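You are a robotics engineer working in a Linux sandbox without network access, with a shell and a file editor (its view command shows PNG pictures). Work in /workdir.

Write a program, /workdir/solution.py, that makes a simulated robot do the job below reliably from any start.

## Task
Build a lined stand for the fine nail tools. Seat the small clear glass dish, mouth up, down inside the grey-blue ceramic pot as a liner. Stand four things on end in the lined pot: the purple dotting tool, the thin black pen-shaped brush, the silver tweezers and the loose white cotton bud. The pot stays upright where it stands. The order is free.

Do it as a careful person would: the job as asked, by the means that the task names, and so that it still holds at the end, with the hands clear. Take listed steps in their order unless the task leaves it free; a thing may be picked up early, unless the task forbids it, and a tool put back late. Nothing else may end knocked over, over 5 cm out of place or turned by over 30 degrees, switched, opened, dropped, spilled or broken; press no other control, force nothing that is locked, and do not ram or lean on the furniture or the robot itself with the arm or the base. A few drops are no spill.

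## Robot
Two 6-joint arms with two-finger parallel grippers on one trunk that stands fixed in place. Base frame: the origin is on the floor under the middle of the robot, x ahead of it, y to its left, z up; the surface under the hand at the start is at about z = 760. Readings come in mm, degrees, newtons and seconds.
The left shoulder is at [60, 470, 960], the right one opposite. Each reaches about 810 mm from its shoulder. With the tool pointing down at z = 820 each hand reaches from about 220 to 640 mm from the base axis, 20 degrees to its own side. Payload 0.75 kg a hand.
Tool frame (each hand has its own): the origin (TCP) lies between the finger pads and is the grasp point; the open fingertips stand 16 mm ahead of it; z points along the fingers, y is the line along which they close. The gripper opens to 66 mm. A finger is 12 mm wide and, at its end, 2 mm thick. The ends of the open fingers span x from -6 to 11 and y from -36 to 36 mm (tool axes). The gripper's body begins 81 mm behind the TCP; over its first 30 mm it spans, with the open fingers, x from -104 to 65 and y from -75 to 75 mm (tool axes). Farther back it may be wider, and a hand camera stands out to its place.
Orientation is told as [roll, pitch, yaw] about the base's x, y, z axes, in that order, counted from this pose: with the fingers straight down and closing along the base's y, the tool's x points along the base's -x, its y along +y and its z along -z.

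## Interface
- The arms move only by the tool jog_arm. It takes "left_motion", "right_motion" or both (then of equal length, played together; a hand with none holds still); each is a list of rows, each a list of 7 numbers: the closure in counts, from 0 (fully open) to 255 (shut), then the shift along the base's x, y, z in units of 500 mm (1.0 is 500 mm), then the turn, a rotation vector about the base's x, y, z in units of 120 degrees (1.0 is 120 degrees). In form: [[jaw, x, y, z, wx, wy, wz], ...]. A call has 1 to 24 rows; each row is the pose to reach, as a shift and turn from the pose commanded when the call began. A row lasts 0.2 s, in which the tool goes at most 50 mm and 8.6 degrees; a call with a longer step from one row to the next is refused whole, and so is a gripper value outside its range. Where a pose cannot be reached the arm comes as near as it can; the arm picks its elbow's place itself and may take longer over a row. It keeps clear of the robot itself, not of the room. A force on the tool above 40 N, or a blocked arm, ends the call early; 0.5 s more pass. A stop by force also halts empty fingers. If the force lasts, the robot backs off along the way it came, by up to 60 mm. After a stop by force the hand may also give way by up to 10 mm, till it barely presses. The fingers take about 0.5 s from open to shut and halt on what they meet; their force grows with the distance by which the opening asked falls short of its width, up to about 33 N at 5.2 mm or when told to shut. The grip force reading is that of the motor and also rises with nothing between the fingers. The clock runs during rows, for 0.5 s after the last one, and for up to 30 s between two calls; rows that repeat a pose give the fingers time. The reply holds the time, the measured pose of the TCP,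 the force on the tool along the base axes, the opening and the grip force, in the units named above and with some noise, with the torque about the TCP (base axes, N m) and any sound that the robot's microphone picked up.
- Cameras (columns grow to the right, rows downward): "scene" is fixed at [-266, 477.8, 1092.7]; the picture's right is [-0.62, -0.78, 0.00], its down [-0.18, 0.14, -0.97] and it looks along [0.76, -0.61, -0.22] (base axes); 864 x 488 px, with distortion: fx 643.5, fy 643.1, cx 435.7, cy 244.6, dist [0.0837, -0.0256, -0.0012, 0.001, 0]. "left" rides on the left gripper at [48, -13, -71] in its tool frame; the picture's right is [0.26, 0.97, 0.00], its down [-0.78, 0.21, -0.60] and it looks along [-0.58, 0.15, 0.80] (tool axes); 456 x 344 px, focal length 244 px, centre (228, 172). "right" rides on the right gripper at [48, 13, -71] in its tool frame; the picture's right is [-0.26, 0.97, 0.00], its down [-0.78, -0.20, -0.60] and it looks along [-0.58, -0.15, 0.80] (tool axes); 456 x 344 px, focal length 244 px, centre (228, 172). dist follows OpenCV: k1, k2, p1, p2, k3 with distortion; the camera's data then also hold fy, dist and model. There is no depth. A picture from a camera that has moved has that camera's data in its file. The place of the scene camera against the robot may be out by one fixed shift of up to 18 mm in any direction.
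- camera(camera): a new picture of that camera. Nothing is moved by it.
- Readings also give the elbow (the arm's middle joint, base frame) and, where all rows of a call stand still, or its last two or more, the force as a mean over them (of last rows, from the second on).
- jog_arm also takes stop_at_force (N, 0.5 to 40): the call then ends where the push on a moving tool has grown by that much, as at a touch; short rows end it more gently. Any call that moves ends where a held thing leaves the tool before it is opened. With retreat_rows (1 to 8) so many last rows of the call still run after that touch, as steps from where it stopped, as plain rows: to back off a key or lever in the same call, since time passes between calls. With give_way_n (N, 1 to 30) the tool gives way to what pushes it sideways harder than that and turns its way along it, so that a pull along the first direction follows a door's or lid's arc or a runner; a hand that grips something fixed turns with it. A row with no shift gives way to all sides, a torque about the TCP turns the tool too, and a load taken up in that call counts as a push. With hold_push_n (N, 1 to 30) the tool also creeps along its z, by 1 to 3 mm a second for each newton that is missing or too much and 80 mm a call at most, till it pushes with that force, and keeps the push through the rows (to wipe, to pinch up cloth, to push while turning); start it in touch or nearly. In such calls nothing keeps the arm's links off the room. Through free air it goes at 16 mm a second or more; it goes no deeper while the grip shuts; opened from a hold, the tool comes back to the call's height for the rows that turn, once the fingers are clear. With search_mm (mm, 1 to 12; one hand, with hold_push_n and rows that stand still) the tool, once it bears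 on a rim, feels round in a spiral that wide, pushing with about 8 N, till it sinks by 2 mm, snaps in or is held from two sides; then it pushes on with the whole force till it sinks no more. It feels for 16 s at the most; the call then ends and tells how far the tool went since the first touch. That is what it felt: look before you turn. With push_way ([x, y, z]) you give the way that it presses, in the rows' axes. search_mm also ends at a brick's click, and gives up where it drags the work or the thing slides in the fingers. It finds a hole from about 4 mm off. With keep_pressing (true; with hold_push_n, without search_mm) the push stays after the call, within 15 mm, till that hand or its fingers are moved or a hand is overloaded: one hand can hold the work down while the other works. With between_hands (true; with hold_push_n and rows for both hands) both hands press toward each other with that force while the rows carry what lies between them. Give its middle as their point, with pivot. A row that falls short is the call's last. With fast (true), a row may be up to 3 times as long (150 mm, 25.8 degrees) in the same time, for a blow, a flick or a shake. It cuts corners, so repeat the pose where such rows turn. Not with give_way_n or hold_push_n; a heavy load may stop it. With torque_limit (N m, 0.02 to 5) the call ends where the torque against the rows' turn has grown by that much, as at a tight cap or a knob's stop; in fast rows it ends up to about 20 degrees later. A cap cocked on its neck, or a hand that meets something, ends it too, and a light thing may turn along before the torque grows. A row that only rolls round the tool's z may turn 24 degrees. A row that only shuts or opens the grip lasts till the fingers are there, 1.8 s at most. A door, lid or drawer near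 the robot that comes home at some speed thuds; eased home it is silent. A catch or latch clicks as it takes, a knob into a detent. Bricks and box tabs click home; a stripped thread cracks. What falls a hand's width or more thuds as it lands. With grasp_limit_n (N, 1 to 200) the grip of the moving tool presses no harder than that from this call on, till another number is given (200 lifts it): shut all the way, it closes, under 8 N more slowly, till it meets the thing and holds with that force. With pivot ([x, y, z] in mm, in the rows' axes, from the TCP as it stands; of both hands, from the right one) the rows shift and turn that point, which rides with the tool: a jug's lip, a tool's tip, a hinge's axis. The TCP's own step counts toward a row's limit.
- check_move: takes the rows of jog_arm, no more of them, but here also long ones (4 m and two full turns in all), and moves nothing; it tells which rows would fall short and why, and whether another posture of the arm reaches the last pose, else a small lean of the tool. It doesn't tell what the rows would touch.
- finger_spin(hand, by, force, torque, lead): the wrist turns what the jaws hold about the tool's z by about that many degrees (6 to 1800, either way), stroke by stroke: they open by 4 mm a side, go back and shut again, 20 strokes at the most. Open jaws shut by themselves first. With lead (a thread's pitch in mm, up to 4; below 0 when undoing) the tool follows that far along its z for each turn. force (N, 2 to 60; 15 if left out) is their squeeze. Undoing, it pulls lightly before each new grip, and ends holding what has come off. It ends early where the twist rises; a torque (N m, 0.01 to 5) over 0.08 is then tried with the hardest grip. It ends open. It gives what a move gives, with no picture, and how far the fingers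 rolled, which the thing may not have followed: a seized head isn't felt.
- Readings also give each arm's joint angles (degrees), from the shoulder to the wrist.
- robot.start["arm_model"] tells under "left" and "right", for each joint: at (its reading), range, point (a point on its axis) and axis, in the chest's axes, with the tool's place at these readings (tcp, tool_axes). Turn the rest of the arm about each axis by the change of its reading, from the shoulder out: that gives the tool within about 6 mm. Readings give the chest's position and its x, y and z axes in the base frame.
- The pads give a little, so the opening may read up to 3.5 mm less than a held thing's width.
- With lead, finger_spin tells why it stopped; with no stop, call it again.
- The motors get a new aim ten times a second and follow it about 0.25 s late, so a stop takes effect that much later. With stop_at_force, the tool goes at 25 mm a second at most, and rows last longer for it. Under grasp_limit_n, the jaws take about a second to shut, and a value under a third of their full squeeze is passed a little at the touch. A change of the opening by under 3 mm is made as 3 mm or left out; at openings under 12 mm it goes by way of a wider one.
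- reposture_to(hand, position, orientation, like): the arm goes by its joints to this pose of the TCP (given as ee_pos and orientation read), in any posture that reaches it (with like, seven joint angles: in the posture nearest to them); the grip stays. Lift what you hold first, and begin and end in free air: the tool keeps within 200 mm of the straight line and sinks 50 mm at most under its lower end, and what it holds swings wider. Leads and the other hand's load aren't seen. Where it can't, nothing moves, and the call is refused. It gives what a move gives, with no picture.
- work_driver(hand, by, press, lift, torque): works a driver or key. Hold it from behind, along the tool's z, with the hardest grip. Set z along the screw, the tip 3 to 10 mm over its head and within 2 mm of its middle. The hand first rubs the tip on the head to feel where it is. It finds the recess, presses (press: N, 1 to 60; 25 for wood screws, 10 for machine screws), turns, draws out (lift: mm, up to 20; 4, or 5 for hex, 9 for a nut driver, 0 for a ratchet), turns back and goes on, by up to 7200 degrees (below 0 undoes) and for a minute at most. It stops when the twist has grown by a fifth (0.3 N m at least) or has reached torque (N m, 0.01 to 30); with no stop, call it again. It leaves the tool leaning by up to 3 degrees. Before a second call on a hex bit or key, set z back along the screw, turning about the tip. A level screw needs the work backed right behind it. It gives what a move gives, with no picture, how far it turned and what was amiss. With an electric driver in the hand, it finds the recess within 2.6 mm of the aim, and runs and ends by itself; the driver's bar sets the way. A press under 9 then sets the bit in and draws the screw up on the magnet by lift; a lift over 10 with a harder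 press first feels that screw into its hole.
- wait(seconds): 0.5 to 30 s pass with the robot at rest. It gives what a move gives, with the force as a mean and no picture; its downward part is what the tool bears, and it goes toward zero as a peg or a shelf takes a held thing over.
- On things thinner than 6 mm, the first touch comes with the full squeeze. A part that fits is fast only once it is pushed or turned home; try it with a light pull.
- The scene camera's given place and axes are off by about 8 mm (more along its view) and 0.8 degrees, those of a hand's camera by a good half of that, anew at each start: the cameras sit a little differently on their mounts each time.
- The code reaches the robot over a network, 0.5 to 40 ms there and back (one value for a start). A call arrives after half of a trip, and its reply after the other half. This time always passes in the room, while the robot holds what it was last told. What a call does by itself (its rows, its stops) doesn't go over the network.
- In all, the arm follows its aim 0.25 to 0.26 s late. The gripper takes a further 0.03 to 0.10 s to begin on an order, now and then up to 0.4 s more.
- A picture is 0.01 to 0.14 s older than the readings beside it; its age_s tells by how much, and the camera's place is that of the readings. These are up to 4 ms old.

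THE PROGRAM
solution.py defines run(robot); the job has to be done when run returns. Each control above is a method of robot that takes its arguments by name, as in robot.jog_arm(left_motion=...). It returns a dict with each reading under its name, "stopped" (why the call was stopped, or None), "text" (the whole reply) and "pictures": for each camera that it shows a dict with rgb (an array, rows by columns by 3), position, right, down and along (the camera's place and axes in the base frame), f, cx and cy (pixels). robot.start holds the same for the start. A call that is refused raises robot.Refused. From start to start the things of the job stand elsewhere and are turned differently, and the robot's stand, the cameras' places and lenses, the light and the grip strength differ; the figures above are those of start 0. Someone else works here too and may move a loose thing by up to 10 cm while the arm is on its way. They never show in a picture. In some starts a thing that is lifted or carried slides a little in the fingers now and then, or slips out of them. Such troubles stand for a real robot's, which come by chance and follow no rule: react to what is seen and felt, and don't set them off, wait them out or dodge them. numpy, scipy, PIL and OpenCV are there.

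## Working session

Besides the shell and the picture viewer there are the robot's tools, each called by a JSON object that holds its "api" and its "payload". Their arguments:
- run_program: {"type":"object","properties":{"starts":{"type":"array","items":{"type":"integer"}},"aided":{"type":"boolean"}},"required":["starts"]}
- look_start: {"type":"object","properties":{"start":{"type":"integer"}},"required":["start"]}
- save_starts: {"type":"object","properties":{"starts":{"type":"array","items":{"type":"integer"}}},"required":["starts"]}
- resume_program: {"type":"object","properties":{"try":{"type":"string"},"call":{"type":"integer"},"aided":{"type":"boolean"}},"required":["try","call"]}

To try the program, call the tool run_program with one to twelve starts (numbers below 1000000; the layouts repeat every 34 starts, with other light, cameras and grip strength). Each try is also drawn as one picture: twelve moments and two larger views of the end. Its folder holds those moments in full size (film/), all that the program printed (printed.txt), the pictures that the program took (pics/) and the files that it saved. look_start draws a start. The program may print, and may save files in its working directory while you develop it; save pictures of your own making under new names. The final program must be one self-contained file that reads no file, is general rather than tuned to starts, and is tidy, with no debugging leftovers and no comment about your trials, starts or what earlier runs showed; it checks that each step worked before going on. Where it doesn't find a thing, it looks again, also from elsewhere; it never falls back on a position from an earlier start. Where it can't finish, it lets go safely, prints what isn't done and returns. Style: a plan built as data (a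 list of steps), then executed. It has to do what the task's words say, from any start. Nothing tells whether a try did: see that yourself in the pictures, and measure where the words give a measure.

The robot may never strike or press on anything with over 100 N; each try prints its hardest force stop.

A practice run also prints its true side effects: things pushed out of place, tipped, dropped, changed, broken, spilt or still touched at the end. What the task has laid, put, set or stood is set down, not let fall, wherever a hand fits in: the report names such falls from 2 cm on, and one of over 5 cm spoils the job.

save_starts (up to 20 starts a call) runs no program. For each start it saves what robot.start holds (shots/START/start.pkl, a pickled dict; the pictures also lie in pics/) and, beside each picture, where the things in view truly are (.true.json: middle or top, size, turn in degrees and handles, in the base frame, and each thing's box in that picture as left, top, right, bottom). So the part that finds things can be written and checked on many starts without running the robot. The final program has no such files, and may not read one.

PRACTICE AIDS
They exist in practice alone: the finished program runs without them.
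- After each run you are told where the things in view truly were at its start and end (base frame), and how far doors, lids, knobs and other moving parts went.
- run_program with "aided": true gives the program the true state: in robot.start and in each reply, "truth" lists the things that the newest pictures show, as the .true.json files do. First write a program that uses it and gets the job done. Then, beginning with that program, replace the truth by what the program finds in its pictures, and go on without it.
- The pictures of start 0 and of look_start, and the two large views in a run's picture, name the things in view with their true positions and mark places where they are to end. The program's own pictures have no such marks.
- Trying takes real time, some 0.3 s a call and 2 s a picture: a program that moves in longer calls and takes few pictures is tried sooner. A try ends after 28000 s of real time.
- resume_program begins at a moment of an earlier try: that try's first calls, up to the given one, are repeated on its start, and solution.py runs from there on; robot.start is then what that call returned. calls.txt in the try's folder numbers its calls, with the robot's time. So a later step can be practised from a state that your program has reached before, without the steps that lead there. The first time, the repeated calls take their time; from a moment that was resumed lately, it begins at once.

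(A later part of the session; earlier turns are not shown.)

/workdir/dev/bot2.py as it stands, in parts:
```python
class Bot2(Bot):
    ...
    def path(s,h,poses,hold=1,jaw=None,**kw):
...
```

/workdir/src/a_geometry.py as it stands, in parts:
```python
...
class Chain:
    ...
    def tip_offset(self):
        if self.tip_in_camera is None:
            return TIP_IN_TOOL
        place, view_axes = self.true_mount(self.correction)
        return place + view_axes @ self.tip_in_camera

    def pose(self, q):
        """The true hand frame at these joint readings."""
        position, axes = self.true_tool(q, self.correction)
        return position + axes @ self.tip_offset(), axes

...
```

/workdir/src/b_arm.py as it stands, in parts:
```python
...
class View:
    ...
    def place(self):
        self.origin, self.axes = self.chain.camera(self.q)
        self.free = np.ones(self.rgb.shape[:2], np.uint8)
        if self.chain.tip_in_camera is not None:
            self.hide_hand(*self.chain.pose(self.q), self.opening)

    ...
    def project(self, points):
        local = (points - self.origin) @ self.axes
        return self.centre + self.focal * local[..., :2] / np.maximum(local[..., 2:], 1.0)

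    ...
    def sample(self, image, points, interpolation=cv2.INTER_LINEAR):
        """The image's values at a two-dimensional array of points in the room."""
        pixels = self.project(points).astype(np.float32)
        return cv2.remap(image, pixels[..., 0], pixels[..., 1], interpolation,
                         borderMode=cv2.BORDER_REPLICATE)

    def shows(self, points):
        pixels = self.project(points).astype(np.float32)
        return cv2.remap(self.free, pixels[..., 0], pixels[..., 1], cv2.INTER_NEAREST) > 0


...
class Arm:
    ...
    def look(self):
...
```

```bash
cd /workdir && cat dev/t1.py dev/rec.py; cat dev/tab.py
```

```text
SURVEY = [(270, 200, 990, 0, 5, 0), (260, 60, 980, 0, 5, 0), (370, 130, 980, 0, 10, 0), (390, 40, 920, 10, -12, 0),
          (460, 170, 950, 60, -5, 0), (490, 130, 930, 125, -10, 0), (470, 120, 930, -10, -35, 0),
          (480, 60, 930, 75, -40, 0), (400, 260, 930, -30, 0, 25)]
DBG={}
def run(robot):
    arms=[Arm(robot,n) for n in ('left','right')]
    views=[]
    for arm in arms: arm.grip(66); arm.look()
    arms[1].park()
    for arm in arms:
        s=arm.chain.side; own=[]
        for x,y,z,yaw,pitch,roll in SURVEY:
            arm.travel((x,-s*y,z),hand_axes(s*yaw,pitch,s*roll)); arm.send([arm.command])
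            own.append(arm.look()); print('#',arm.name,np.round(arm.q))
        arm.park()
        arm.chain.tip_in_camera=find_fingertips(own)
        for v in own: v.place()
        views+=own
    pairs=flat_matches(views)
    print(len(pairs),fit_corrections([a.chain for a in arms],views,pairs))
    DBG['chains']=[(a.chain.correction,a.chain.mount,a.chain.tip_in_camera) for a in arms]
    rng=np.random.default_rng(0)
    a=arms[0]; R=hand_axes(90,15)
    a.travel((340,330,850),R)
    DBG['moves']=M=[]
    for k in range(10):
        tgt=np.array([340,330,830.])+rng.normal(0,1,3)*[8,8,10]
        goal=a.chain.solve(tgt,R); e=[]
        for it in range(4):
            q0=a.q
            a.slide(tgt,R) if it==0 else a.follow([goal])
            e.append(np.round(a.pose[0]-tgt,1)); M.append((q0,goal,a.command,a.q,a.reply['left_ft_force'],a.reply['left_wrist_torque']))
        print('#',*e)
    # the other hand looks at this one
    for opening,yaw in ((0,20),(0,110)):
        a.travel((340,120,930),hand_axes(yaw)); a.grip(opening)
        b=arms[1]; b.travel((330,-30,915),hand_axes(75,-60)); b.look(); 


# ---- practice only: records every call for offline replay
class _Recorder:
    def __init__(self, robot):
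        self._r, self.start, self.Refused, self.calls = robot, robot.start, robot.Refused, []
    def __getattr__(self, name):
        def call(**kw):
            reply = getattr(self._r, name)(**kw)
            keep = {k: v for k, v in reply.items() if k not in ('pictures',)}
            keep['pictures'] = {c: dict(p) for c, p in reply['pictures'].items()} if name == 'camera' else {}
            self.calls.append((name, kw, keep))
            return reply
        return call
_run = run
def run(robot):
    import pickle, sys, traceback, io, contextlib
    rec = _Recorder(robot)
    out = io.StringIO()
    try:
        with contextlib.redirect_stdout(out):
            _run(rec)
    except Exception:
        out.write(traceback.format_exc())
        print('CRASH', traceback.format_exc()[-400:])
    finally:
        start = {k: v for k, v in robot.start.items() if k != 'pictures'}
        start['pictures'] = {c: dict(p) for c, p in robot.start['pictures'].items()}
        pickle.dump((start, rec.calls, globals().get('DBG')), open('rec.pkl', 'wb'))
        open('log.txt', 'w').write(out.getvalue())
        print('\n'.join(l for l in out.getvalue().splitlines() if not l.startswith('#'))[-700:])
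import json,pickle
names=['glass dish','tool pot','dotting tool','clean-up brush','decal tweezers','cotton bud']
for s in range(34):
    T={}
    for c in ['scene','left','right']:
        for t in json.load(open(f'shots/{s}/pics/000_{c}.true.json'))['things']:
            T.setdefault(t['name'],t)
    st=pickle.load(open(f'shots/{s}/start.pkl','rb'))
    print(s,'L',st['left_ee_pos'],st['left_orientation'],'R',st['right_ee_pos'],st['right_orientation'],st['pictures']['scene']['position'],st['chest position'])
    for n in names:
        if n in T: t=T[n]; print('   ',n,t['centre'],t['size'],t['yaw'],t['tilt'],t['foot_top_z'])
        else: print('   ',n,None)
    print('    others',sorted(set(T)-set(names))) if s<2 else None
```

{"api": "run_program", "payload": {"starts": [0,3,6,8], "aided": true}}

```text
start 0: the program ran to its end; ended at 178 s after 118 calls; force stops 0; side effects: none; picture: runs/005_start0/film.png
truly, at the start (base frame, mm): glass dish middle [457.0, -33.0, 774.0], turned -80.0 degrees; tool pot middle [449.0, 83.0, 795.0], turned -166.0 degrees; dotting tool middle [383.0, 157.0, 764.0], turned -90.0 degrees; clean-up brush middle [340.0, 168.0, 764.0], turned -90.0 degrees; decal tweezers middle [398.0, -104.0, 765.0], turned -73.0 degrees; cotton bud middle [340.0, 10.0, 762.0], turned 0.0 degrees; tweezers arm middle [401.0, -97.0, 764.0], turned to -0.0 degrees (shut 0.0, open 4.0); polish brush cap middle [555.0, -155.0, 798.0], turned -115.0 degrees; polish brush cap middle [565.0, -215.0, 798.0], turned -101.0 degrees; practice nail on the grey stand middle [533.0, 215.0, 778.0], turned -78.0 degrees; blue stamping polish middle [555.0, -155.0, 783.0], turned -115.0 degrees; silver stamping polish middle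 [555.0, -65.0, 785.0], turned -80.0 degrees; polish brush cap middle [570.0, -280.0, 798.0], turned -59.0 degrees; practice nail on the white stand middle [540.0, 270.0, 778.0], turned -95.0 degrees; white stamping polish middle [565.0, -215.0, 783.0], turned -101.0 degrees; polish brush cap middle [625.0, -160.0, 798.0], turned -87.0 degrees
truly, at the end (base frame, mm): glass dish middle [457.0, -33.0, 774.0], turned -80.0 degrees; tool pot middle [449.0, 83.0, 795.0], turned -166.0 degrees; dotting tool middle [383.0, 157.0, 764.0], turned -90.0 degrees; clean-up brush middle [340.0, 168.0, 764.0], turned -90.0 degrees; decal tweezers middle [398.0, -104.0, 765.0], turned -73.0 degrees; cotton bud middle [340.0, 10.0, 762.0], turned 0.0 degrees; tweezers arm middle [401.0, -97.0, 764.0], turned to -0.0 degrees (shut 0.0, open 4.0); practice nail on the grey stand middle [533.0, 215.0, 778.0], turned -78.0 degrees; silver stamping polish middle [555.0, -65.0, 785.0], turned -80.0 degrees; polish brush cap middle [555.0, -155.0, 798.0], turned -115.0 degrees; blue stamping polish middle [555.0, -155.0, 783.0], turned -115.0 degrees; practice nail on the white stand middle [540.0, 270.0, 778.0], turned -95.0 degrees; polish brush cap middle [565.0, -215.0, 798.0], turned -101.0 degrees; white stamping polish middle [565.0, -215.0, 783.0], turned -101.0 degrees; polish brush cap middle [641.0, 86.0, 770.0], turned 32.0 degrees; polish brush cap middle [625.0, -160.0, 798.0], turned -87.0 degrees
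truly, parts that move: tweezers arm turns from 0 (shut) to 4 (open) degrees: -0 at the start, -0 to -0 on the way, -0 at the end; jelly stamper head slides from 0 (shut) to 4 (open) mm: -0 at the start, -0 to -0 on the way, -0 at the end; sticky roll turns from 0 (shut) to 360 (open) degrees: -0 at the start, -0 to -0 on the way, -0 at the end
100 0.18347719052546213

start 3: the program ran to its end; ended at 176 s after 117 calls; force stops 0; side effects: none; picture: runs/005_start3/film.png
truly, at the start (base frame, mm): glass dish middle [503.0, -22.0, 774.0], turned 134.0 degrees; tool pot middle [493.0, 74.0, 795.0], turned -54.0 degrees; dotting tool middle [433.0, 107.0, 764.0], turned -90.0 degrees; clean-up brush middle [390.0, 118.0, 764.0], turned -90.0 degrees; decal tweezers middle [425.0, -144.0, 765.0], turned 41.0 degrees; cotton bud middle [390.0, -40.0, 762.0], turned 0.0 degrees; tweezers arm middle [417.0, -145.0, 764.0], turned to -0.0 degrees (shut 0.0, open 4.0); practice nail on the grey stand middle [583.0, 165.0, 778.0], turned -78.0 degrees; practice nail on the white stand middle [590.0, 220.0, 778.0], turned -95.0 degrees; polish brush cap middle [605.0, -205.0, 798.0], turned -115.0 degrees; practice nail on the pink stand middle [600.0, 305.0, 777.0], turned -86.0 degrees; silver stamping polish middle [605.0, -115.0, 785.0], turned -80.0 degrees; practice nail on the black stand middle [650.0, 225.0, 778.0], turned -104.0 degrees; blue stamping polish middle [605.0, -205.0, 783.0], turned -115.0 degrees; practice nail on the yellow stand middle [605.0, 365.0, 777.0], turned -68.0 degrees; polish brush cap middle [615.0, -265.0, 798.0], turned -101.0 degrees
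truly, at the end (base frame, mm): glass dish middle [503.0, -22.0, 774.0], turned 134.0 degrees; tool pot middle [493.0, 74.0, 795.0], turned -54.0 degrees; dotting tool middle [433.0, 107.0, 764.0], turned -90.0 degrees; clean-up brush middle [390.0, 118.0, 764.0], turned -90.0 degrees; decal tweezers middle [425.0, -144.0, 765.0], turned 41.0 degrees; cotton bud middle [390.0, -40.0, 762.0], turned 0.0 degrees; tweezers arm middle [417.0, -145.0, 764.0], turned to -0.0 degrees (shut 0.0, open 4.0); practice nail on the grey stand middle [583.0, 165.0, 778.0], turned -78.0 degrees; practice nail on the white stand middle [590.0, 220.0, 778.0], turned -95.0 degrees; silver stamping polish middle [605.0, -115.0, 785.0], turned -80.0 degrees; polish brush cap middle [605.0, -205.0, 798.0], turned -115.0 degrees; blue stamping polish middle [605.0, -205.0, 783.0], turned -115.0 degrees; practice nail on the pink stand middle [600.0, 305.0, 777.0], turned -86.0 degrees; practice nail on the black stand middle [650.0, 225.0, 778.0], turned -104.0 degrees; polish brush cap middle [615.0, -265.0, 798.0], turned -101.0 degrees; polish brush cap middle [691.0, 36.0, 770.0], turned 32.0 degrees
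truly, parts that move: tweezers arm turns from 0 (shut) to 4 (open) degrees: -0 at the start, -0 to -0 on the way, -0 at the end; jelly stamper head slides from 0 (shut) to 4 (open) mm: -0 at the start, -0 to -0 on the way, -0 at the end; sticky roll turns from 0 (shut) to 360 (open) degrees: -0 at the start, -0 to -0 on the way, -0 at the end
112 0.18853535047418035

start 6: the program ran to its end; ended at 178 s after 118 calls; force stops 0; side effects: none; picture: runs/005_start6/film.png
truly, at the start (base frame, mm): glass dish middle [377.0, -122.0, 774.0], turned 124.0 degrees; tool pot middle [445.0, 115.0, 795.0], turned 150.0 degrees; dotting tool middle [383.0, 157.0, 764.0], turned -90.0 degrees; clean-up brush middle [340.0, 167.0, 764.0], turned -90.0 degrees; decal tweezers middle [319.0, -124.0, 765.0], turned 103.0 degrees; cotton bud middle [340.0, 10.0, 762.0], turned 0.0 degrees; tweezers arm middle [315.0, -131.0, 764.0], turned to -0.0 degrees (shut 0.0, open 4.0); practice nail on the grey stand middle [533.0, 215.0, 778.0], turned -78.0 degrees; polish brush cap middle [555.0, -155.0, 798.0], turned -115.0 degrees; practice nail on the white stand middle [540.0, 270.0, 778.0], turned -95.0 degrees; silver stamping polish middle [555.0, -65.0, 785.0], turned -80.0 degrees; polish brush cap middle [565.0, -215.0, 798.0], turned -101.0 degrees; blue stamping polish middle [555.0, -155.0, 783.0], turned -115.0 degrees; practice nail on the pink stand middle [550.0, 355.0, 777.0], turned -86.0 degrees; practice nail on the black stand middle [600.0, 275.0, 778.0], turned -104.0 degrees; white stamping polish middle [565.0, -215.0, 783.0], turned -101.0 degrees
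truly, at the end (base frame, mm): glass dish middle [377.0, -122.0, 774.0], turned 124.0 degrees; tool pot middle [445.0, 115.0, 795.0], turned 150.0 degrees; dotting tool middle [383.0, 157.0, 764.0], turned -90.0 degrees; clean-up brush middle [340.0, 167.0, 764.0], turned -90.0 degrees; decal tweezers middle [319.0, -124.0, 765.0], turned 103.0 degrees; cotton bud middle [340.0, 10.0, 762.0], turned 0.0 degrees; tweezers arm middle [315.0, -131.0, 764.0], turned to -0.0 degrees (shut 0.0, open 4.0); practice nail on the grey stand middle [533.0, 215.0, 778.0], turned -78.0 degrees; silver stamping polish middle [555.0, -65.0, 785.0], turned -80.0 degrees; polish brush cap middle [555.0, -155.0, 798.0], turned -115.0 degrees; blue stamping polish middle [555.0, -155.0, 783.0], turned -115.0 degrees; practice nail on the white stand middle [540.0, 270.0, 778.0], turned -95.0 degrees; polish brush cap middle [565.0, -215.0, 798.0], turned -101.0 degrees; white stamping polish middle [565.0, -215.0, 783.0], turned -101.0 degrees; polish brush cap middle [641.0, 85.0, 770.0], turned 32.0 degrees; polish brush cap middle [625.0, -160.0, 798.0], turned -87.0 degrees
truly, parts that move: tweezers arm turns from 0 (shut) to 4 (open) degrees: -0 at the start, -0 to -0 on the way, -0 at the end; jelly stamper head slides from 0 (shut) to 4 (open) mm: -0 at the start, -0 to -0 on the way, -0 at the end; sticky roll turns from 0 (shut) to 360 (open) degrees: -0 at the start, -0 to -0 on the way, -0 at the end
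97 0.1991658551028005

start 8: the program ran to its end; ended at 179 s after 118 calls; force stops 0; side effects: none; picture: runs/005_start8/film.png
truly, at the start (base frame, mm): glass dish middle [441.0, -85.0, 774.0], turned 13.0 degrees; tool pot middle [433.0, 133.0, 795.0], turned 177.0 degrees; dotting tool middle [383.0, 157.0, 764.0], turned -90.0 degrees; clean-up brush middle [340.0, 168.0, 764.0], turned -90.0 degrees; decal tweezers middle [363.0, -158.0, 765.0], turned -175.0 degrees; cotton bud middle [340.0, 10.0, 762.0], turned 0.0 degrees; tweezers arm middle [370.0, -162.0, 764.0], turned to -0.0 degrees (shut 0.0, open 4.0); practice nail on the grey stand middle [533.0, 215.0, 778.0], turned -78.0 degrees; practice nail on the white stand middle [540.0, 270.0, 778.0], turned -95.0 degrees; polish brush cap middle [555.0, -155.0, 798.0], turned -115.0 degrees; polish brush cap middle [565.0, -215.0, 798.0], turned -101.0 degrees; silver stamping polish middle [555.0, -65.0, 785.0], turned -80.0 degrees; blue stamping polish middle [555.0, -155.0, 783.0], turned -115.0 degrees; practice nail on the pink stand middle [550.0, 355.0, 777.0], turned -86.0 degrees; practice nail on the black stand middle [600.0, 275.0, 778.0], turned -104.0 degrees; white stamping polish middle [565.0, -215.0, 783.0], turned -101.0 degrees
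truly, at the end (base frame, mm): glass dish middle [441.0, -85.0, 774.0], turned 13.0 degrees; tool pot middle [433.0, 133.0, 795.0], turned 177.0 degrees; dotting tool middle [383.0, 157.0, 764.0], turned -90.0 degrees; clean-up brush middle [340.0, 168.0, 764.0], turned -90.0 degrees; decal tweezers middle [363.0, -158.0, 765.0], turned -175.0 degrees; cotton bud middle [340.0, 10.0, 762.0], turned 0.0 degrees; tweezers arm middle [370.0, -162.0, 764.0], turned to -0.0 degrees (shut 0.0, open 4.0); silver stamping polish middle [555.0, -65.0, 785.0], turned -80.0 degrees; polish brush cap middle [555.0, -155.0, 798.0], turned -115.0 degrees; practice nail on the grey stand middle [533.0, 215.0, 778.0], turned -78.0 degrees; blue stamping polish middle [555.0, -155.0, 783.0], turned -115.0 degrees; polish brush cap middle [641.0, 86.0, 770.0], turned 32.0 degrees; practice nail on the black stand middle [600.0, 275.0, 778.0], turned -104.0 degrees; penguin stamping plate middle [639.0, 112.0, 762.0], turned 127.0 degrees; practice nail on the pink stand middle [550.0, 355.0, 777.0], turned -86.0 degrees; flowered work mat middle [648.0, 100.0, 761.0], turned -90.0 degrees
truly, parts that move: tweezers arm turns from 0 (shut) to 4 (open) degrees: -0 at the start, -0 to -0 on the way, -0 at the end; jelly stamper head slides from 0 (shut) to 4 (open) mm: -0 at the start, -0 to -0 on the way, -0 at the end; dispenser lid turns from 0 (shut) to 125 (open) degrees: 0 at the start, 0 to 0 on the way, 0 at the end; mixer power key slides from 0 (shut) to 2 (open) mm: -0 at the start, -0 to -0 on the way, -0 at the end; sticky roll turns from 0 (shut) to 360 (open) degrees: -0 at the start, -0 to -0 on the way, -0 at the end
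97 0.21035070152211807
```

```bash
cd /workdir && ls runs/005_start0 runs/005_start0/pics | head -60; cat runs/005_start0/log.txt | tail -14; tail -12 runs/005_start3/log.txt; python3 -c "
import pickle
s,c,d=pickle.load(open('runs/005_start0/rec.pkl','rb'))
print([ (k,type(v)) for k,v in s.items()])
for n,kw,r in c:
    if n=='camera':
        print(r.keys()); print(r['truth']); break
"
```

```text
runs/005_start0:
calls.txt
film
film.png
log.txt
pics
printed.txt
rec.pkl
solution.py

runs/005_start0/pics:
000_left.json
000_left.png
000_right.json
000_right.png
000_scene.json
000_scene.png
002_left.json
002_left.png
004_right.json
004_right.png
009_left.json
009_left.png
013_left.json
013_left.png
016_left.json
016_left.png
020_left.json
020_left.png
024_left.json
024_left.png
027_left.json
027_left.png
032_left.json
032_left.png
037_left.json
037_left.png
042_left.json
042_left.png
047_right.json
047_right.png
051_right.json
051_right.png
054_right.json
054_right.png
058_right.json
058_right.png
062_right.json
062_right.png
065_right.json
065_right.png
070_right.json
070_right.png
075_right.json
075_right.png
080_right.json
080_right.png
136_right.json
136_right.png
141_right.json
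# right [ 52.  25.  86. -38.  55.  78.]
# right [ 35.  28.  81.  38.  45. -61.]
# right [ 37.  27.  77. -11.  97.  68.]
100 0.18347719052546213
# [-1.   0.4 -1.5] [2.6 0.7 0.4] [0.5 0.  0.6] [-0.1 -0.4 -0.4]
# [-0.2  1.7  1.1] [ 0.9 -1.4  0.9] [-1.3  1.2 -0.5] [-0.6 -1.3 -0.1]
# [-2.9  0.4 -2. ] [1.7 0.1 0.9] [0.1 1.1 0. ] [0.4 0.1 0.5]
# [-0.8  1.1 -1.6] [ 0.4 -1.   0. ] [0.5 0.2 0.4] [ 0.1 -0.1  0.2]
# [ 0.6 -0.2  1.6] [-0.3  1.2 -0.5] [-0.9 -0.2 -1.2] [ 0.9 -1.5  0. ]
# [-0.3  1.3  0. ] [ 0.6 -0.8 -0.1] [ 0.4 -0.3 -0.1] [-1.6  2.1 -0.7]
# [-0.   1.1 -0.6] [-0.4  1.1 -0.4] [-0.2 -1.2  0.7] [-0.1  1.2  0.1]
# [ 2.5 -1.   0.5] [-0.1 -0.2 -0.1] [ 0.  -0.8  0.7] [ 0.8  0.7 -0.1]
# [-1.3 -1.7  0.6] [-1.4  1.  -0.6] [ 1.  -1.2 -0.3] [ 0.4  1.2 -0.5]
# [-0.6 -0.1  1.3] [-0.1  0.5  0.8] [ 0.4 -1.6  0.1] [-0.5  1.7 -0.8]
# right [ 37.  27.  78. -12.  97.  67.]
112 0.18853535047418035
# [1.6 1.5 0. ] [-0.4  0.2 -1. ] [-1.8  1.5 -1. ] [0.2 0.5 0.3]
# [ 0.3 -1.   1.1] [0.5 0.9 0. ] [-0.5 -0.4 -0.1] [-0.3  1.5 -0.5]
# [ 0.1 -0.9  1.6] [ 1.2 -1.1  0.6] [-0.2  1.4 -1. ] [-0.7 -0.1 -1.1]
# [0.1 0.9 1.4] [ 0.5 -1.2  1.2] [-1.   0.5 -1.7] [ 0.7 -0.5  0.2]
# [-0.1 -0.1  1. ] [-1.2  1.6 -1.3] [ 1.5 -1.5  0.8] [ 1.6 -1.5  0.9]
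# [-1.2  1.2 -1.7] [-0.7  0.4 -0.5] [-0.1 -0.1 -0.2] [ 0.7 -2.3  0.7]
# [-0.9  2.  -0.3] [ 0.4 -0.3 -0.5] [-0.3 -0.9 -0. ] [0.6 1.5 0.2]
# [-1.5  1.  -1.2] [ 0.  -0.5 -0.1] [ 0.3 -0.4 -0.4] [ 0.6 -0.   0.1]
# [ 0.7 -2.4  2.3] [ 0.1  0.1 -0.8] [-0.5  0.9 -0.4] [ 0.3  1.1 -0.2]
# [0.8 0.2 0. ] [-0.9 -0.4  0.8] [-0.8  0.1 -1.2] [ 1.1 -1.   0.4]
[('stopped', <class 'NoneType'>), ('text', <class 'str'>), ('time', <class 'float'>), ('left_ee_pos', <class 'list'>), ('left_orientation', <class 'list'>), ('left_ft_force', <class 'list'>), ('left_wrist_torque', <class 'list'>), ('left_grip_width', <class 'float'>), ('left_gripper_force', <class 'float'>), ('left_joint angles', <class 'list'>), ('left_elbow', <class 'list'>), ('right_ee_pos', <class 'list'>), ('right_orientation', <class 'list'>), ('right_ft_force', <class 'list'>), ('right_wrist_torque', <class 'list'>), ('right_grip_width', <class 'float'>), ('right_gripper_force', <class 'float'>), ('right_joint angles', <class 'list'>), ('right_elbow', <class 'list'>), ('chest position', <class 'list'>), ('chest axes', <class 'list'>), ('truth', <class 'list'>), ('arm_model', <class 'dict'>), ('pictures', <class 'dict'>)]
dict_keys(['stopped', 'text', 'taken', 'truth', 'pictures'])
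[{'name': 'glass dish', 'centre': [457.0, -33.0, 774.0], 'size': [42.0, 41.0, 28.0], 'yaw': -80.0, 'tilt': 0, 'foot_top_z': [760.0, 788.0]}, {'name': 'tool pot', 'centre': [449.0, 83.0, 795.0], 'size': [64.0, 62.0, 70.0], 'yaw': -166.0, 'tilt': 0, 'foot_top_z': [760.0, 830.0]}, {'name': 'dotting tool', 'centre': [383.0, 157.0, 764.0], 'size': [7.0, 8.0, 125.0], 'yaw': -90.0, 'tilt': 90, 'foot_top_z': [760.0, 767.0]}, {'name': 'clean-up brush', 'centre': [340.0, 168.0, 764.0], 'size': [7.0, 8.0, 125.0], 'yaw': -90.0, 'tilt': 90, 'foot_top_z': [760.0, 767.0]}, {'name': 'decal tweezers', 'centre': [398.0, -104.0, 765.0], 'size': [110.0, 5.0, 9.0], 'yaw': -73.0, 'tilt': 2, 'foot_top_z': [758.0, 771.0]}, {'name': 'cotton bud', 'centre': [340.0, 10.0, 762.0], 'size': [4.0, 5.0, 74.0], 'yaw': 0.0, 'tilt': 90, 'foot_top_z': [760.0, 764.0]}, {'name': 'tweezers arm', 'centre': [401.0, -97.0, 764.0], 'moves': 'turns', 'axis': [0.01, -0.03, -1.0], 'pivot': [385.0, -51.0, 758.0], 'now': -0.0, 'shut_open': [0.0, 4.0]}, {'name': 'polish brush cap', 'centre': [555.0, -155.0, 798.0], 'size': [16.0, 16.0, 61.0], 'yaw': -115.0, 'tilt': 0, 'foot_top_z': [767.0, 828.0]}, {'name': 'polish brush cap', 'centre': [565.0, -215.0, 798.0], 'size': [16.0, 16.0, 61.0], 'yaw': -101.0, 'tilt': 0, 'foot_top_z': [767.0, 828.0]}, {'name': 'practice nail on the grey stand', 'centre': [533.0, 215.0, 778.0], 'size': [32.0, 32.0, 33.0], 'yaw': -78.0, 'tilt': 0, 'foot_top_z': [761.0, 795.0]}, {'name': 'blue stamping polish', 'centre': [555.0, -155.0, 783.0], 'size': [28.0, 28.0, 47.0], 'yaw': -115.0, 'tilt': 0, 'foot_top_z': [760.0, 807.0]}, {'name': 'silver stamping polish', 'centre': [555.0, -65.0, 785.0], 'size': [28.0, 28.0, 47.0], 'yaw': -80.0, 'tilt': 0, 'foot_top_z': [761.0, 808.0]}, {'name': 'polish brush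 cap', 'centre': [570.0, -280.0, 798.0], 'size': [16.0, 16.0, 61.0], 'yaw': -59.0, 'tilt': 0, 'foot_top_z': [767.0, 828.0]}, {'name': 'practice nail on the white stand', 'centre': [540.0, 270.0, 778.0], 'size': [32.0, 32.0, 33.0], 'yaw': -95.0, 'tilt': 0, 'foot_top_z': [761.0, 795.0]}, {'name': 'white stamping polish', 'centre': [565.0, -215.0, 783.0], 'size': [28.0, 28.0, 47.0], 'yaw': -101.0, 'tilt': 0, 'foot_top_z': [760.0, 807.0]}, {'name': 'polish brush cap', 'centre': [625.0, -160.0, 798.0], 'size': [16.0, 16.0, 61.0], 'yaw': -87.0, 'tilt': 0, 'foot_top_z': [767.0, 828.0]}]
```

View /workdir/runs/005_start0/film.png

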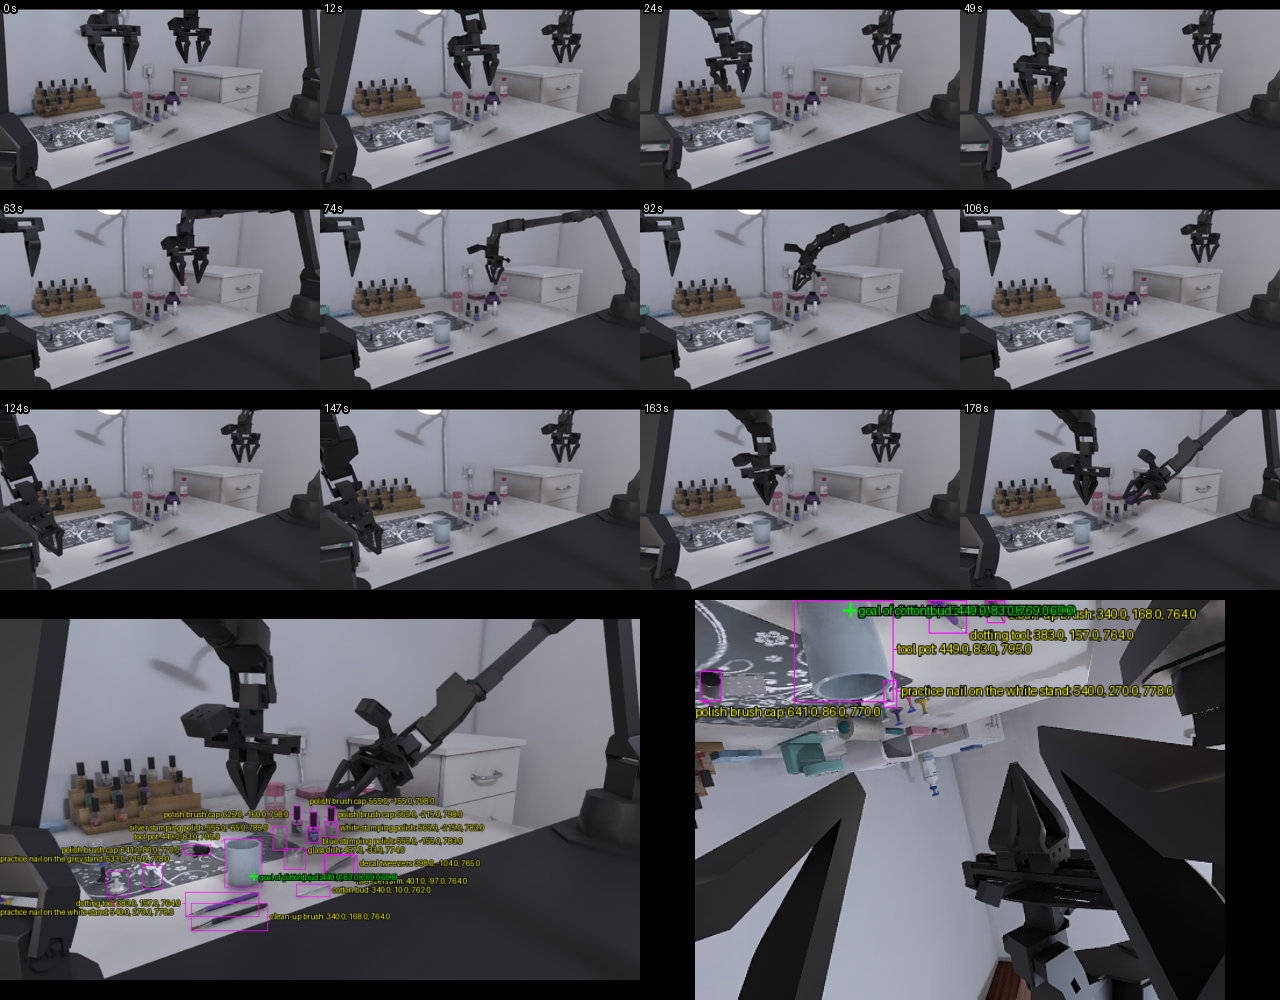

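```bash
cd /workdir && cat > dev/load.py <<'EOF'
"""offline helpers"""
import pickle,glob,sys,os
import numpy as np, cv2
def src(*names):
    g={}
    for n in names: exec(compile(open(f'/workdir/src/{n}.py').read(),n,'exec'),g)
    return g
class Fake:
    def __init__(s,start): s.start=start
def load(run,G):
    start,calls,dbg=pickle.load(open(f'{run}/rec.pkl','rb'))
    fake=Fake(start)
    arms={n:G['Arm'](fake,n) for n in ('left','right')}
    views=[];last=start
    for k,(name,kw,r) in enumerate(calls):
        if name=='camera':
            a=arms[kw['camera']]; a.reply=last
            fake.camera=lambda camera,r=r:r
            v=a.look(); v.truth={t['name']:t for t in r.get('truth',[])}; v.name=a.name; v.k=k
            v.qs={}
            for n,b in arms.items():
                b.reply=last; v.qs[n]=(b.q,b.opening)
            views.append(v)
        elif 'left_ee_pos' in r: last=r
    if dbg and 'chains' in dbg:
        for a,(c,m,t) in zip(arms.values(),dbg['chains']):
            a.chain.correction=c; a.chain.tip_in_camera=t
        for v in views: v.place()
    return arms,views,dbg,calls,start
def truth(views):
    T={}
    for v in views:
        for k,t in v.truth.items(): T.setdefault(k,t)
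    return T
def montage(ims,cols,path,scale=1):
    h=max(i.shape[0] for i in ims); w=max(i.shape[1] for i in ims)
    rows=(len(ims)+cols-1)//cols
    M=np.zeros((rows*h,cols*w,3),np.uint8)
    for k,i in enumerate(ims):
        if i.ndim==2: i=np.dstack([i]*3)
        M[k//cols*h:k//cols*h+i.shape[0],k%cols*w:k%cols*w+i.shape[1]]=i
    if scale!=1: M=cv2.resize(M,None,fx=scale,fy=scale,interpolation=cv2.INTER_AREA if scale<1 else cv2.INTER_CUBIC)
    cv2.imwrite(path,M[...,::-1])
def ring(c,r,z,n=60):
    a=np.linspace(0,2*np.pi,n); return np.c_[c[0]+r*np.cos(a),c[1]+r*np.sin(a),np.full(n,z)]
def draw(im,v,pts,col,z=1,dots=False):
    p=(v.project(np.asarray(pts,float))+0.5)*z-0.5
    if dots:
        for x in p: cv2.circle(im,tuple(np.round(x*16).astype(int)),16,col,-1,cv2.LINE_AA,4)
    else: cv2.polylines(im,[np.round(p*16).astype(np.int32)],False,col,1,cv2.LINE_AA,4)
EOF
cat > dev/chk1.py <<'EOF'
import sys; sys.path.insert(0,'dev')
from load import *
G=src('a_geometry','b_arm','c_calib')
run=sys.argv[1]
arms,views,dbg,calls,start=load(run,G); T=truth(views)
for a in arms.values(): print(np.round(a.chain.correction,2),np.round(a.chain.tip_offset(),1))
ims=[]
for v in views[2:]:
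    im=v.rgb.copy()
    draw(im,v,ring(T['tool pot']['centre'],31.5,830),(255,0,0))
    draw(im,v,ring(T['glass dish']['centre'],21,788),(255,0,0))
    for n in('dotting tool','clean-up brush','cotton bud'):
        c=np.array(T[n]['centre']); L=T[n]['size'][2]/2
        draw(im,v,[c+[0,-L,0],c+[0,L,0]],(0,255,0),dots=True)
    cs,_=cv2.findContours(1-v.free,cv2.RETR_LIST,cv2.CHAIN_APPROX_NONE); cv2.drawContours(im,cs,-1,(255,255,0),1)
    ims.append(im)
montage(ims[:9],3,'dev/m0.png'); montage(ims[9:18],3,'dev/m1.png')
ims=[]
for v in views[-2:]:
    im=cv2.resize(v.rgb,None,fx=2,fy=2,interpolation=cv2.INTER_CUBIC)
    im=(255*(im/255.)**0.5).astype(np.uint8)
    tip,ax=arms['left'].chain.pose(v.qs['left'][0])
    draw(im,v,tip+G['hand_points'](0)@ax.T,(255,0,0),2,dots=True); ims.append(im)
montage(ims,2,'dev/v.png')
EOF
for s in 3 6 8 0; do python3 dev/chk1.py runs/005_start$s; done
```

```text
[ 0.81  0.08  0.05 -3.91 -0.72  3.54 -1.13 -1.13  0.04  0.33 -0.09 -0.03
  4.01  0.18  3.7  -0.26 -0.17 -0.11] [ 2.7 -1.1 15.5]
[ 0.16 -0.47  0.45  0.5  -1.95  0.4   1.13  1.13 -0.86 -0.04  0.18  0.01
  1.53 -0.71 -4.47 -0.03 -0.07  0.02] [ 2.2 -0.1 15.1]
[ 1.01  0.29 -0.71 -1.7  -1.16 -2.96 -0.98 -2.26 -2.22  0.04  0.01 -0.04
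 -2.08  0.71  5.84 -0.04  0.23  0.08] [ 2.   1.1 14.4]
[ 0.46  0.13 -0.01 -3.2   0.96  3.55  0.98  2.26  1.31 -0.3  -0.05  0.02
  0.98  2.93 -3.73  0.19 -0.43  0.08] [ 2.7  0.2 16.1]
[ 0.85 -0.14  0.2  -3.65 -2.07 -3.53 -0.96  0.51 -0.1   0.42 -0.04 -0.03
  3.19 -2.3  -4.16  0.18  0.7   0.11] [ 2.8 -0.8 15.7]
[ 0.19  0.18 -0.14  0.87 -2.9   0.58  0.96 -0.51  1.36 -0.08 -0.03  0.01
  4.19  2.89 -0.08  0.5   0.13  0.  ] [ 2.5  0.6 15.2]
[-1.27 -0.04  0.04  4.43  1.65 -2.61  2.61  1.4  -0.02 -0.05 -0.21  0.05
  2.31  1.32  2.16 -0.42 -0.2   0.06] [ 3.6  0.  15.3]
[ 0.25 -0.17 -0.13 -0.97  0.38 -0.09 -2.61 -1.4  -1.08  0.06  0.19  0.01
  2.35  4.9  -2.11 -0.3   0.05 -0.04] [ 3.2  0.1 14.7]
```

View /workdir/dev/m0.png

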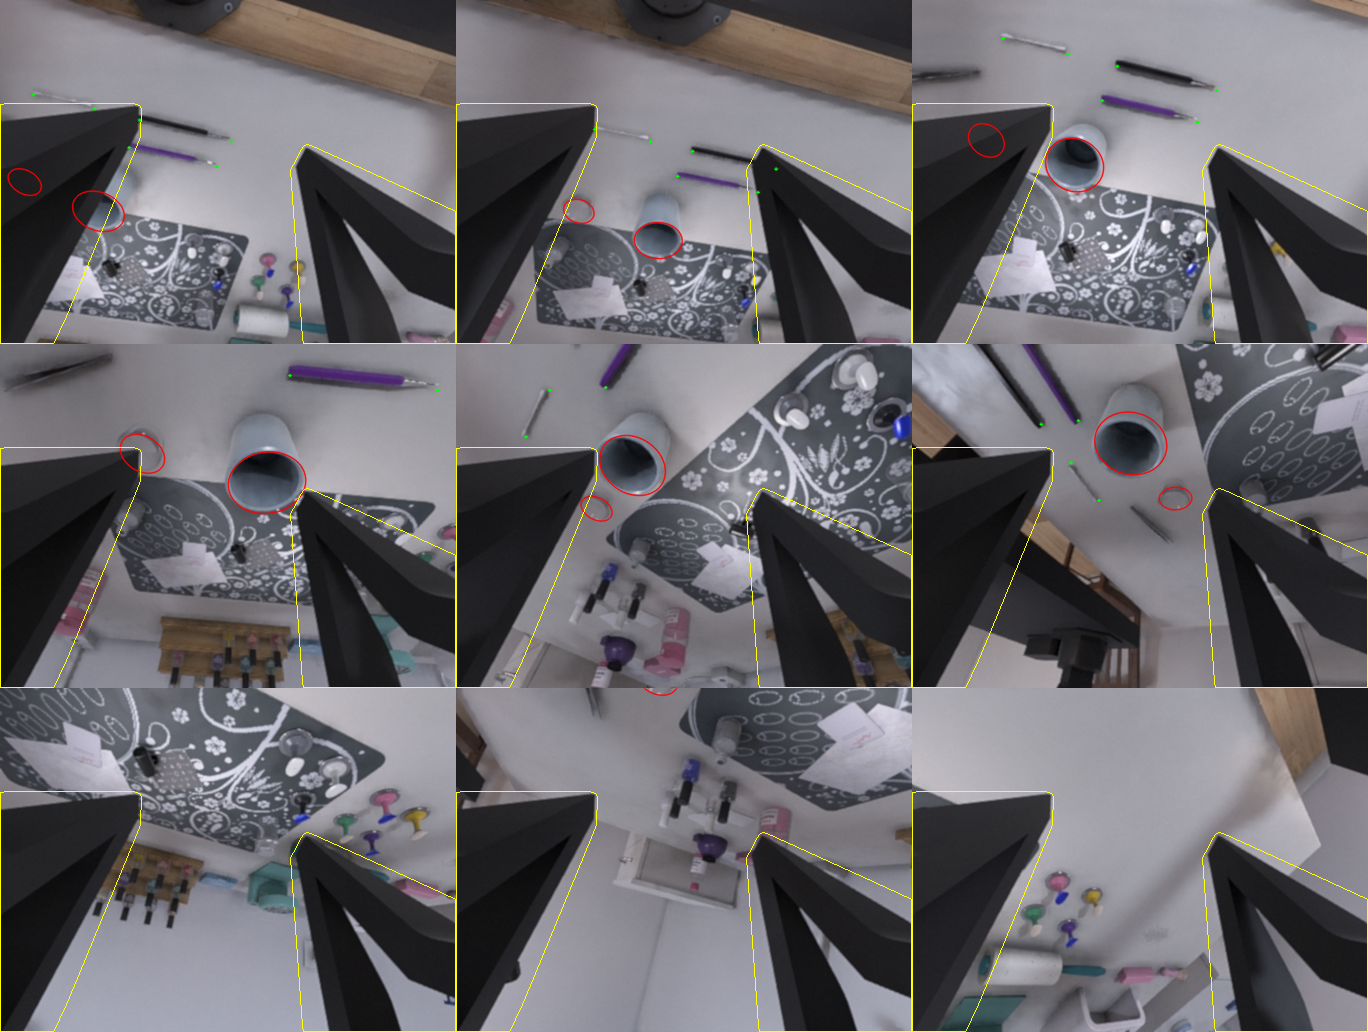

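View /workdir/dev/v.png

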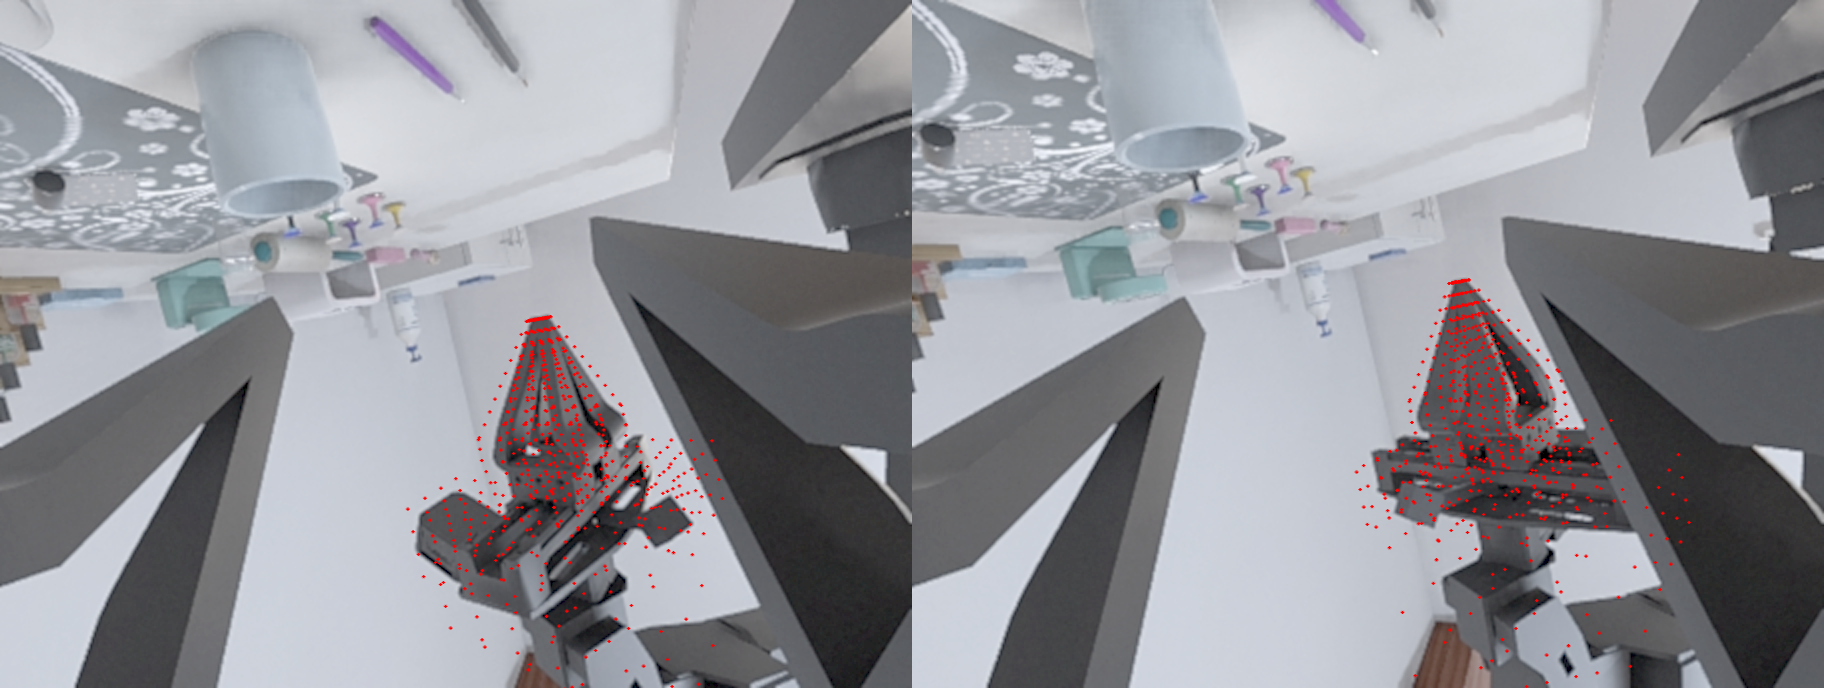

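```bash
cd /workdir && cat > dev/chk2.py <<'EOF'
import pickle,numpy as np
np.set_printoptions(precision=2,suppress=True,linewidth=200)
for s in (0,):
    M=pickle.load(open(f'runs/005_start{s}/rec.pkl','rb'))[2]['moves']
    pc=None
    for k,(q0,goal,cmd,q,f,t) in enumerate(M[:24]):
        if k%4==0: print()
        if pc is not None: print('dcmd',cmd-pc,'dq',q-q0,'lag',q-cmd,'err',q-goal)
        pc=cmd
EOF
python3 dev/chk2.py; sed -n 1,20p runs/005_start0/calls.txt | cut -c1-200
```

```text
dcmd [-0.11 -1.69 -0.06  0.29  0.    0.  ] dq [-0.33 -0.1  -0.28  0.27 -0.17 -0.06] lag [ 1.11  0.14  0.44 -2.2   0.59  3.06] err [-0.22  0.09 -0.22 -0.02 -0.19  0.16]
dcmd [ 0.42 -0.09  0.92  0.    0.49  0.  ] dq [ 0.04 -0.02  0.    0.21  0.54 -0.31] lag [ 0.72  0.21 -0.48 -1.99  0.64  2.76] err [-0.18  0.07 -0.22  0.19  0.35 -0.15]
dcmd [ 0.18 -0.07  0.22  0.   -0.65  0.  ] dq [ 0.01  0.02  0.29  0.4  -0.41 -0.35] lag [ 0.55  0.3  -0.4  -1.59  0.88  2.41] err [-0.17  0.09  0.08  0.59 -0.06 -0.5 ]

dcmd [ 0.79  1.96 -0.77 -0.97 -0.61  1.19] dq [ 0.8   0.1   0.   -1.09 -0.5   0.98] lag [ 0.56 -1.55  0.38 -1.71  1.    2.19] err [ 0.01 -0.36  0.08 -0.72  0.12  0.18]
dcmd [ 0.    0.36 -0.08  1.32  0.    0.  ] dq [ 0.04  0.19  0.01  1.22 -0.46  0.07] lag [ 0.6  -1.72  0.46 -1.81  0.54  2.26] err [ 0.05 -0.17  0.09  0.5  -0.34  0.25]
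dcmd [ 0.    0.17 -0.09 -1.1   0.64  0.  ] dq [ 0.12  0.1  -0.   -1.27  0.47  0.46] lag [ 0.72 -1.79  0.55 -1.98  0.37  2.72] err [ 0.17 -0.07  0.08 -0.77  0.13  0.71]
dcmd [-0.37  0.07 -0.08  1.37  0.   -1.11] dq [-0.2   0.14 -0.04  1.44 -0.07 -1.49] lag [ 0.89 -1.72  0.59 -1.9   0.29  2.35] err [-0.03  0.07  0.04  0.68  0.06 -0.78]

dcmd [-2.7   2.49 -0.73  0.   -1.38 -2.9 ] dq [-2.63  2.55 -0.27  0.2  -1.25 -2.89] lag [ 0.95 -1.66  1.05 -1.71  0.43  2.36] err [ 0.06  0.06  0.46  0.1  -0.17  0.01]
dcmd [-0.06 -1.56 -0.46  0.    0.47  0.  ] dq [-0.09 -0.06 -0.72 -0.28  0.22 -0.  ] lag [ 0.92 -0.15  0.78 -1.99  0.18  2.35] err [-0.02  0.   -0.26 -0.18  0.05  0.01]
dcmd [0.   0.   0.96 0.   0.   0.  ] dq [-0.01 -0.02  0.2  -0.26  0.04  0.54] lag [ 0.92 -0.17  0.03 -2.25  0.22  2.9 ] err [-0.03 -0.02 -0.06 -0.44  0.1   0.55]
dcmd [ 0.    0.    0.    0.44  0.   -0.55] dq [-0.18  0.01  0.01  0.81  0.04 -0.89] lag [ 0.74 -0.17  0.04 -1.89  0.26  2.56] err [-0.21 -0.01 -0.05  0.36  0.14 -0.34]

dcmd [ 3.94 -3.59  3.06 -1.19 -0.8   4.46] dq [ 3.72 -3.37  3.13 -0.9  -0.53  3.88] lag [ 0.51  0.05  0.11 -1.6   0.54  1.98] err [-0.02  0.22  0.07 -0.31 -0.03 -0.19]
dcmd [ 0.   -0.22 -0.77  0.91  0.    0.  ] dq [ 0.28 -0.14 -0.21  0.12 -0.02  0.65] lag [ 0.8   0.13  0.66 -2.4   0.52  2.63] err [ 0.26  0.08 -0.14 -0.19 -0.05  0.46]
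dcmd [-0.46 -0.08  0.84  0.    0.   -0.86] dq [-0.39 -0.15  0.17  0.36 -0.01 -0.85] lag [ 0.87  0.05 -0.01 -2.04  0.51  2.64] err [-0.13 -0.08  0.03  0.16 -0.05 -0.39]
dcmd [0.33 1.58 0.   0.   0.   0.  ] dq [ 0.1  -0.    0.06  0.01 -0.08  0.08] lag [ 0.64 -1.53  0.06 -2.02  0.43  2.72] err [-0.03 -0.08  0.09  0.18 -0.13 -0.31]

dcmd [-0.26  0.9   2.48  1.46 -2.97 -1.89] dq [ 0.01  0.59  2.45  1.28 -2.93 -1.79] lag [ 0.91 -1.84  0.03 -2.21  0.46  2.81] err [ 0.07 -0.32 -0.03 -0.18  0.03  0.09]
dcmd [-0.07  0.32  0.    0.    0.    0.  ] dq [-0.15  0.33  0.1  -0.11 -0.05 -0.25] lag [ 0.83 -1.83  0.13 -2.32  0.41  2.56] err [-0.08  0.01  0.08 -0.29 -0.02 -0.15]
dcmd [ 0.28  0.   -0.78  0.29  0.    0.  ] dq [ 0.15  0.16  0.03  0.41 -0.09  0.17] lag [ 0.69 -1.67  0.94 -2.21  0.32  2.74] err [ 0.06  0.17  0.1   0.11 -0.11  0.02]
dcmd [-0.26 -1.67 -0.1   0.    0.    0.  ] dq [-0.03  0.01 -0.28  0.39  0.07 -0.38] lag [ 0.93  0.01  0.76 -1.82  0.38  2.36] err [ 0.04  0.18 -0.17  0.5  -0.05 -0.36]

dcmd [-0.33  1.66 -3.   -2.49  3.03  2.25] dq [-0.5   0.16 -3.07 -2.18  3.02  1.6 ] lag [ 0.76 -1.49  0.7  -1.51  0.38  1.71] err [-0.17  0.   -0.06 -0.29  0.29 -0.25]
dcmd [ 0.37  0.    0.76  0.89 -0.59  0.  ] dq [ 0.35  0.    0.07  0.25 -0.6   0.82] lag [ 0.75 -1.48  0.02 -2.15  0.37  2.53] err [ 0.18  0.    0.01 -0.04 -0.31  0.57]
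dcmd [-0.38  0.    0.    0.    0.61 -0.97] dq [-0.33 -0.    0.1   0.59  0.09 -1.38] lag [ 0.8  -1.49  0.11 -1.56 -0.15  2.12] err [-0.15  0.    0.11  0.55 -0.22 -0.81]
dcmd [ 0.35  0.   -0.81 -1.15  0.22  1.21] dq [-0.01  0.04 -0.07 -1.09  0.65  0.93] lag [ 0.44 -1.45  0.85 -1.5   0.28  1.84] err [-0.16  0.04  0.04 -0.54  0.43  0.12]
1 1.0 s jog_arm
2 1.0 s camera
3 2.0 s jog_arm
4 2.0 s camera
5 5.8 s jog_arm
6 8.3 s jog_arm
7 9.1 s jog_arm
8 9.1 s camera
9 12.1 s jog_arm
10 12.8 s jog_arm
11 12.9 s camera
12 15.4 s jog_arm
13 16.2 s jog_arm
14 16.2 s camera
15 18.6 s jog_arm
16 19.3 s jog_arm
17 19.4 s camera
18 23.1 s jog_arm
19 23.9 s jog_arm
20 23.9 s camera
```

```bash
cd /workdir && cat > dev/chk3.py <<'EOF'
import sys; sys.path.insert(0,'dev')
from load import *
import warnings; warnings.simplefilter('ignore')
G=src('a_geometry','b_arm','c_calib')
ims=[]
for s in (0,3,6,8):
    arms,views,dbg,calls,start=load(f'runs/005_start{s}',G); T=truth(views)
    grid=G['plane_grid']((240,-280),(620,330),763)
    st=[];W=[]
    for v in views[2:20]:
        im=v.sample(v.rgb,grid,cv2.INTER_CUBIC).astype(np.float32); ok=v.shows(grid)
        d=np.linalg.norm(grid-v.origin,axis=2); ok&=d<400
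        if ok.sum()<1000: continue
        im[~ok]=np.nan; st.append(im)
    m=np.nan_to_num(np.nanmedian(st,axis=0)).astype(np.uint8)
    ims.append(m)
montage(ims,4,'dev/m0.png',1.2)
EOF
python3 dev/chk3.py
```

```text
(no output)
```

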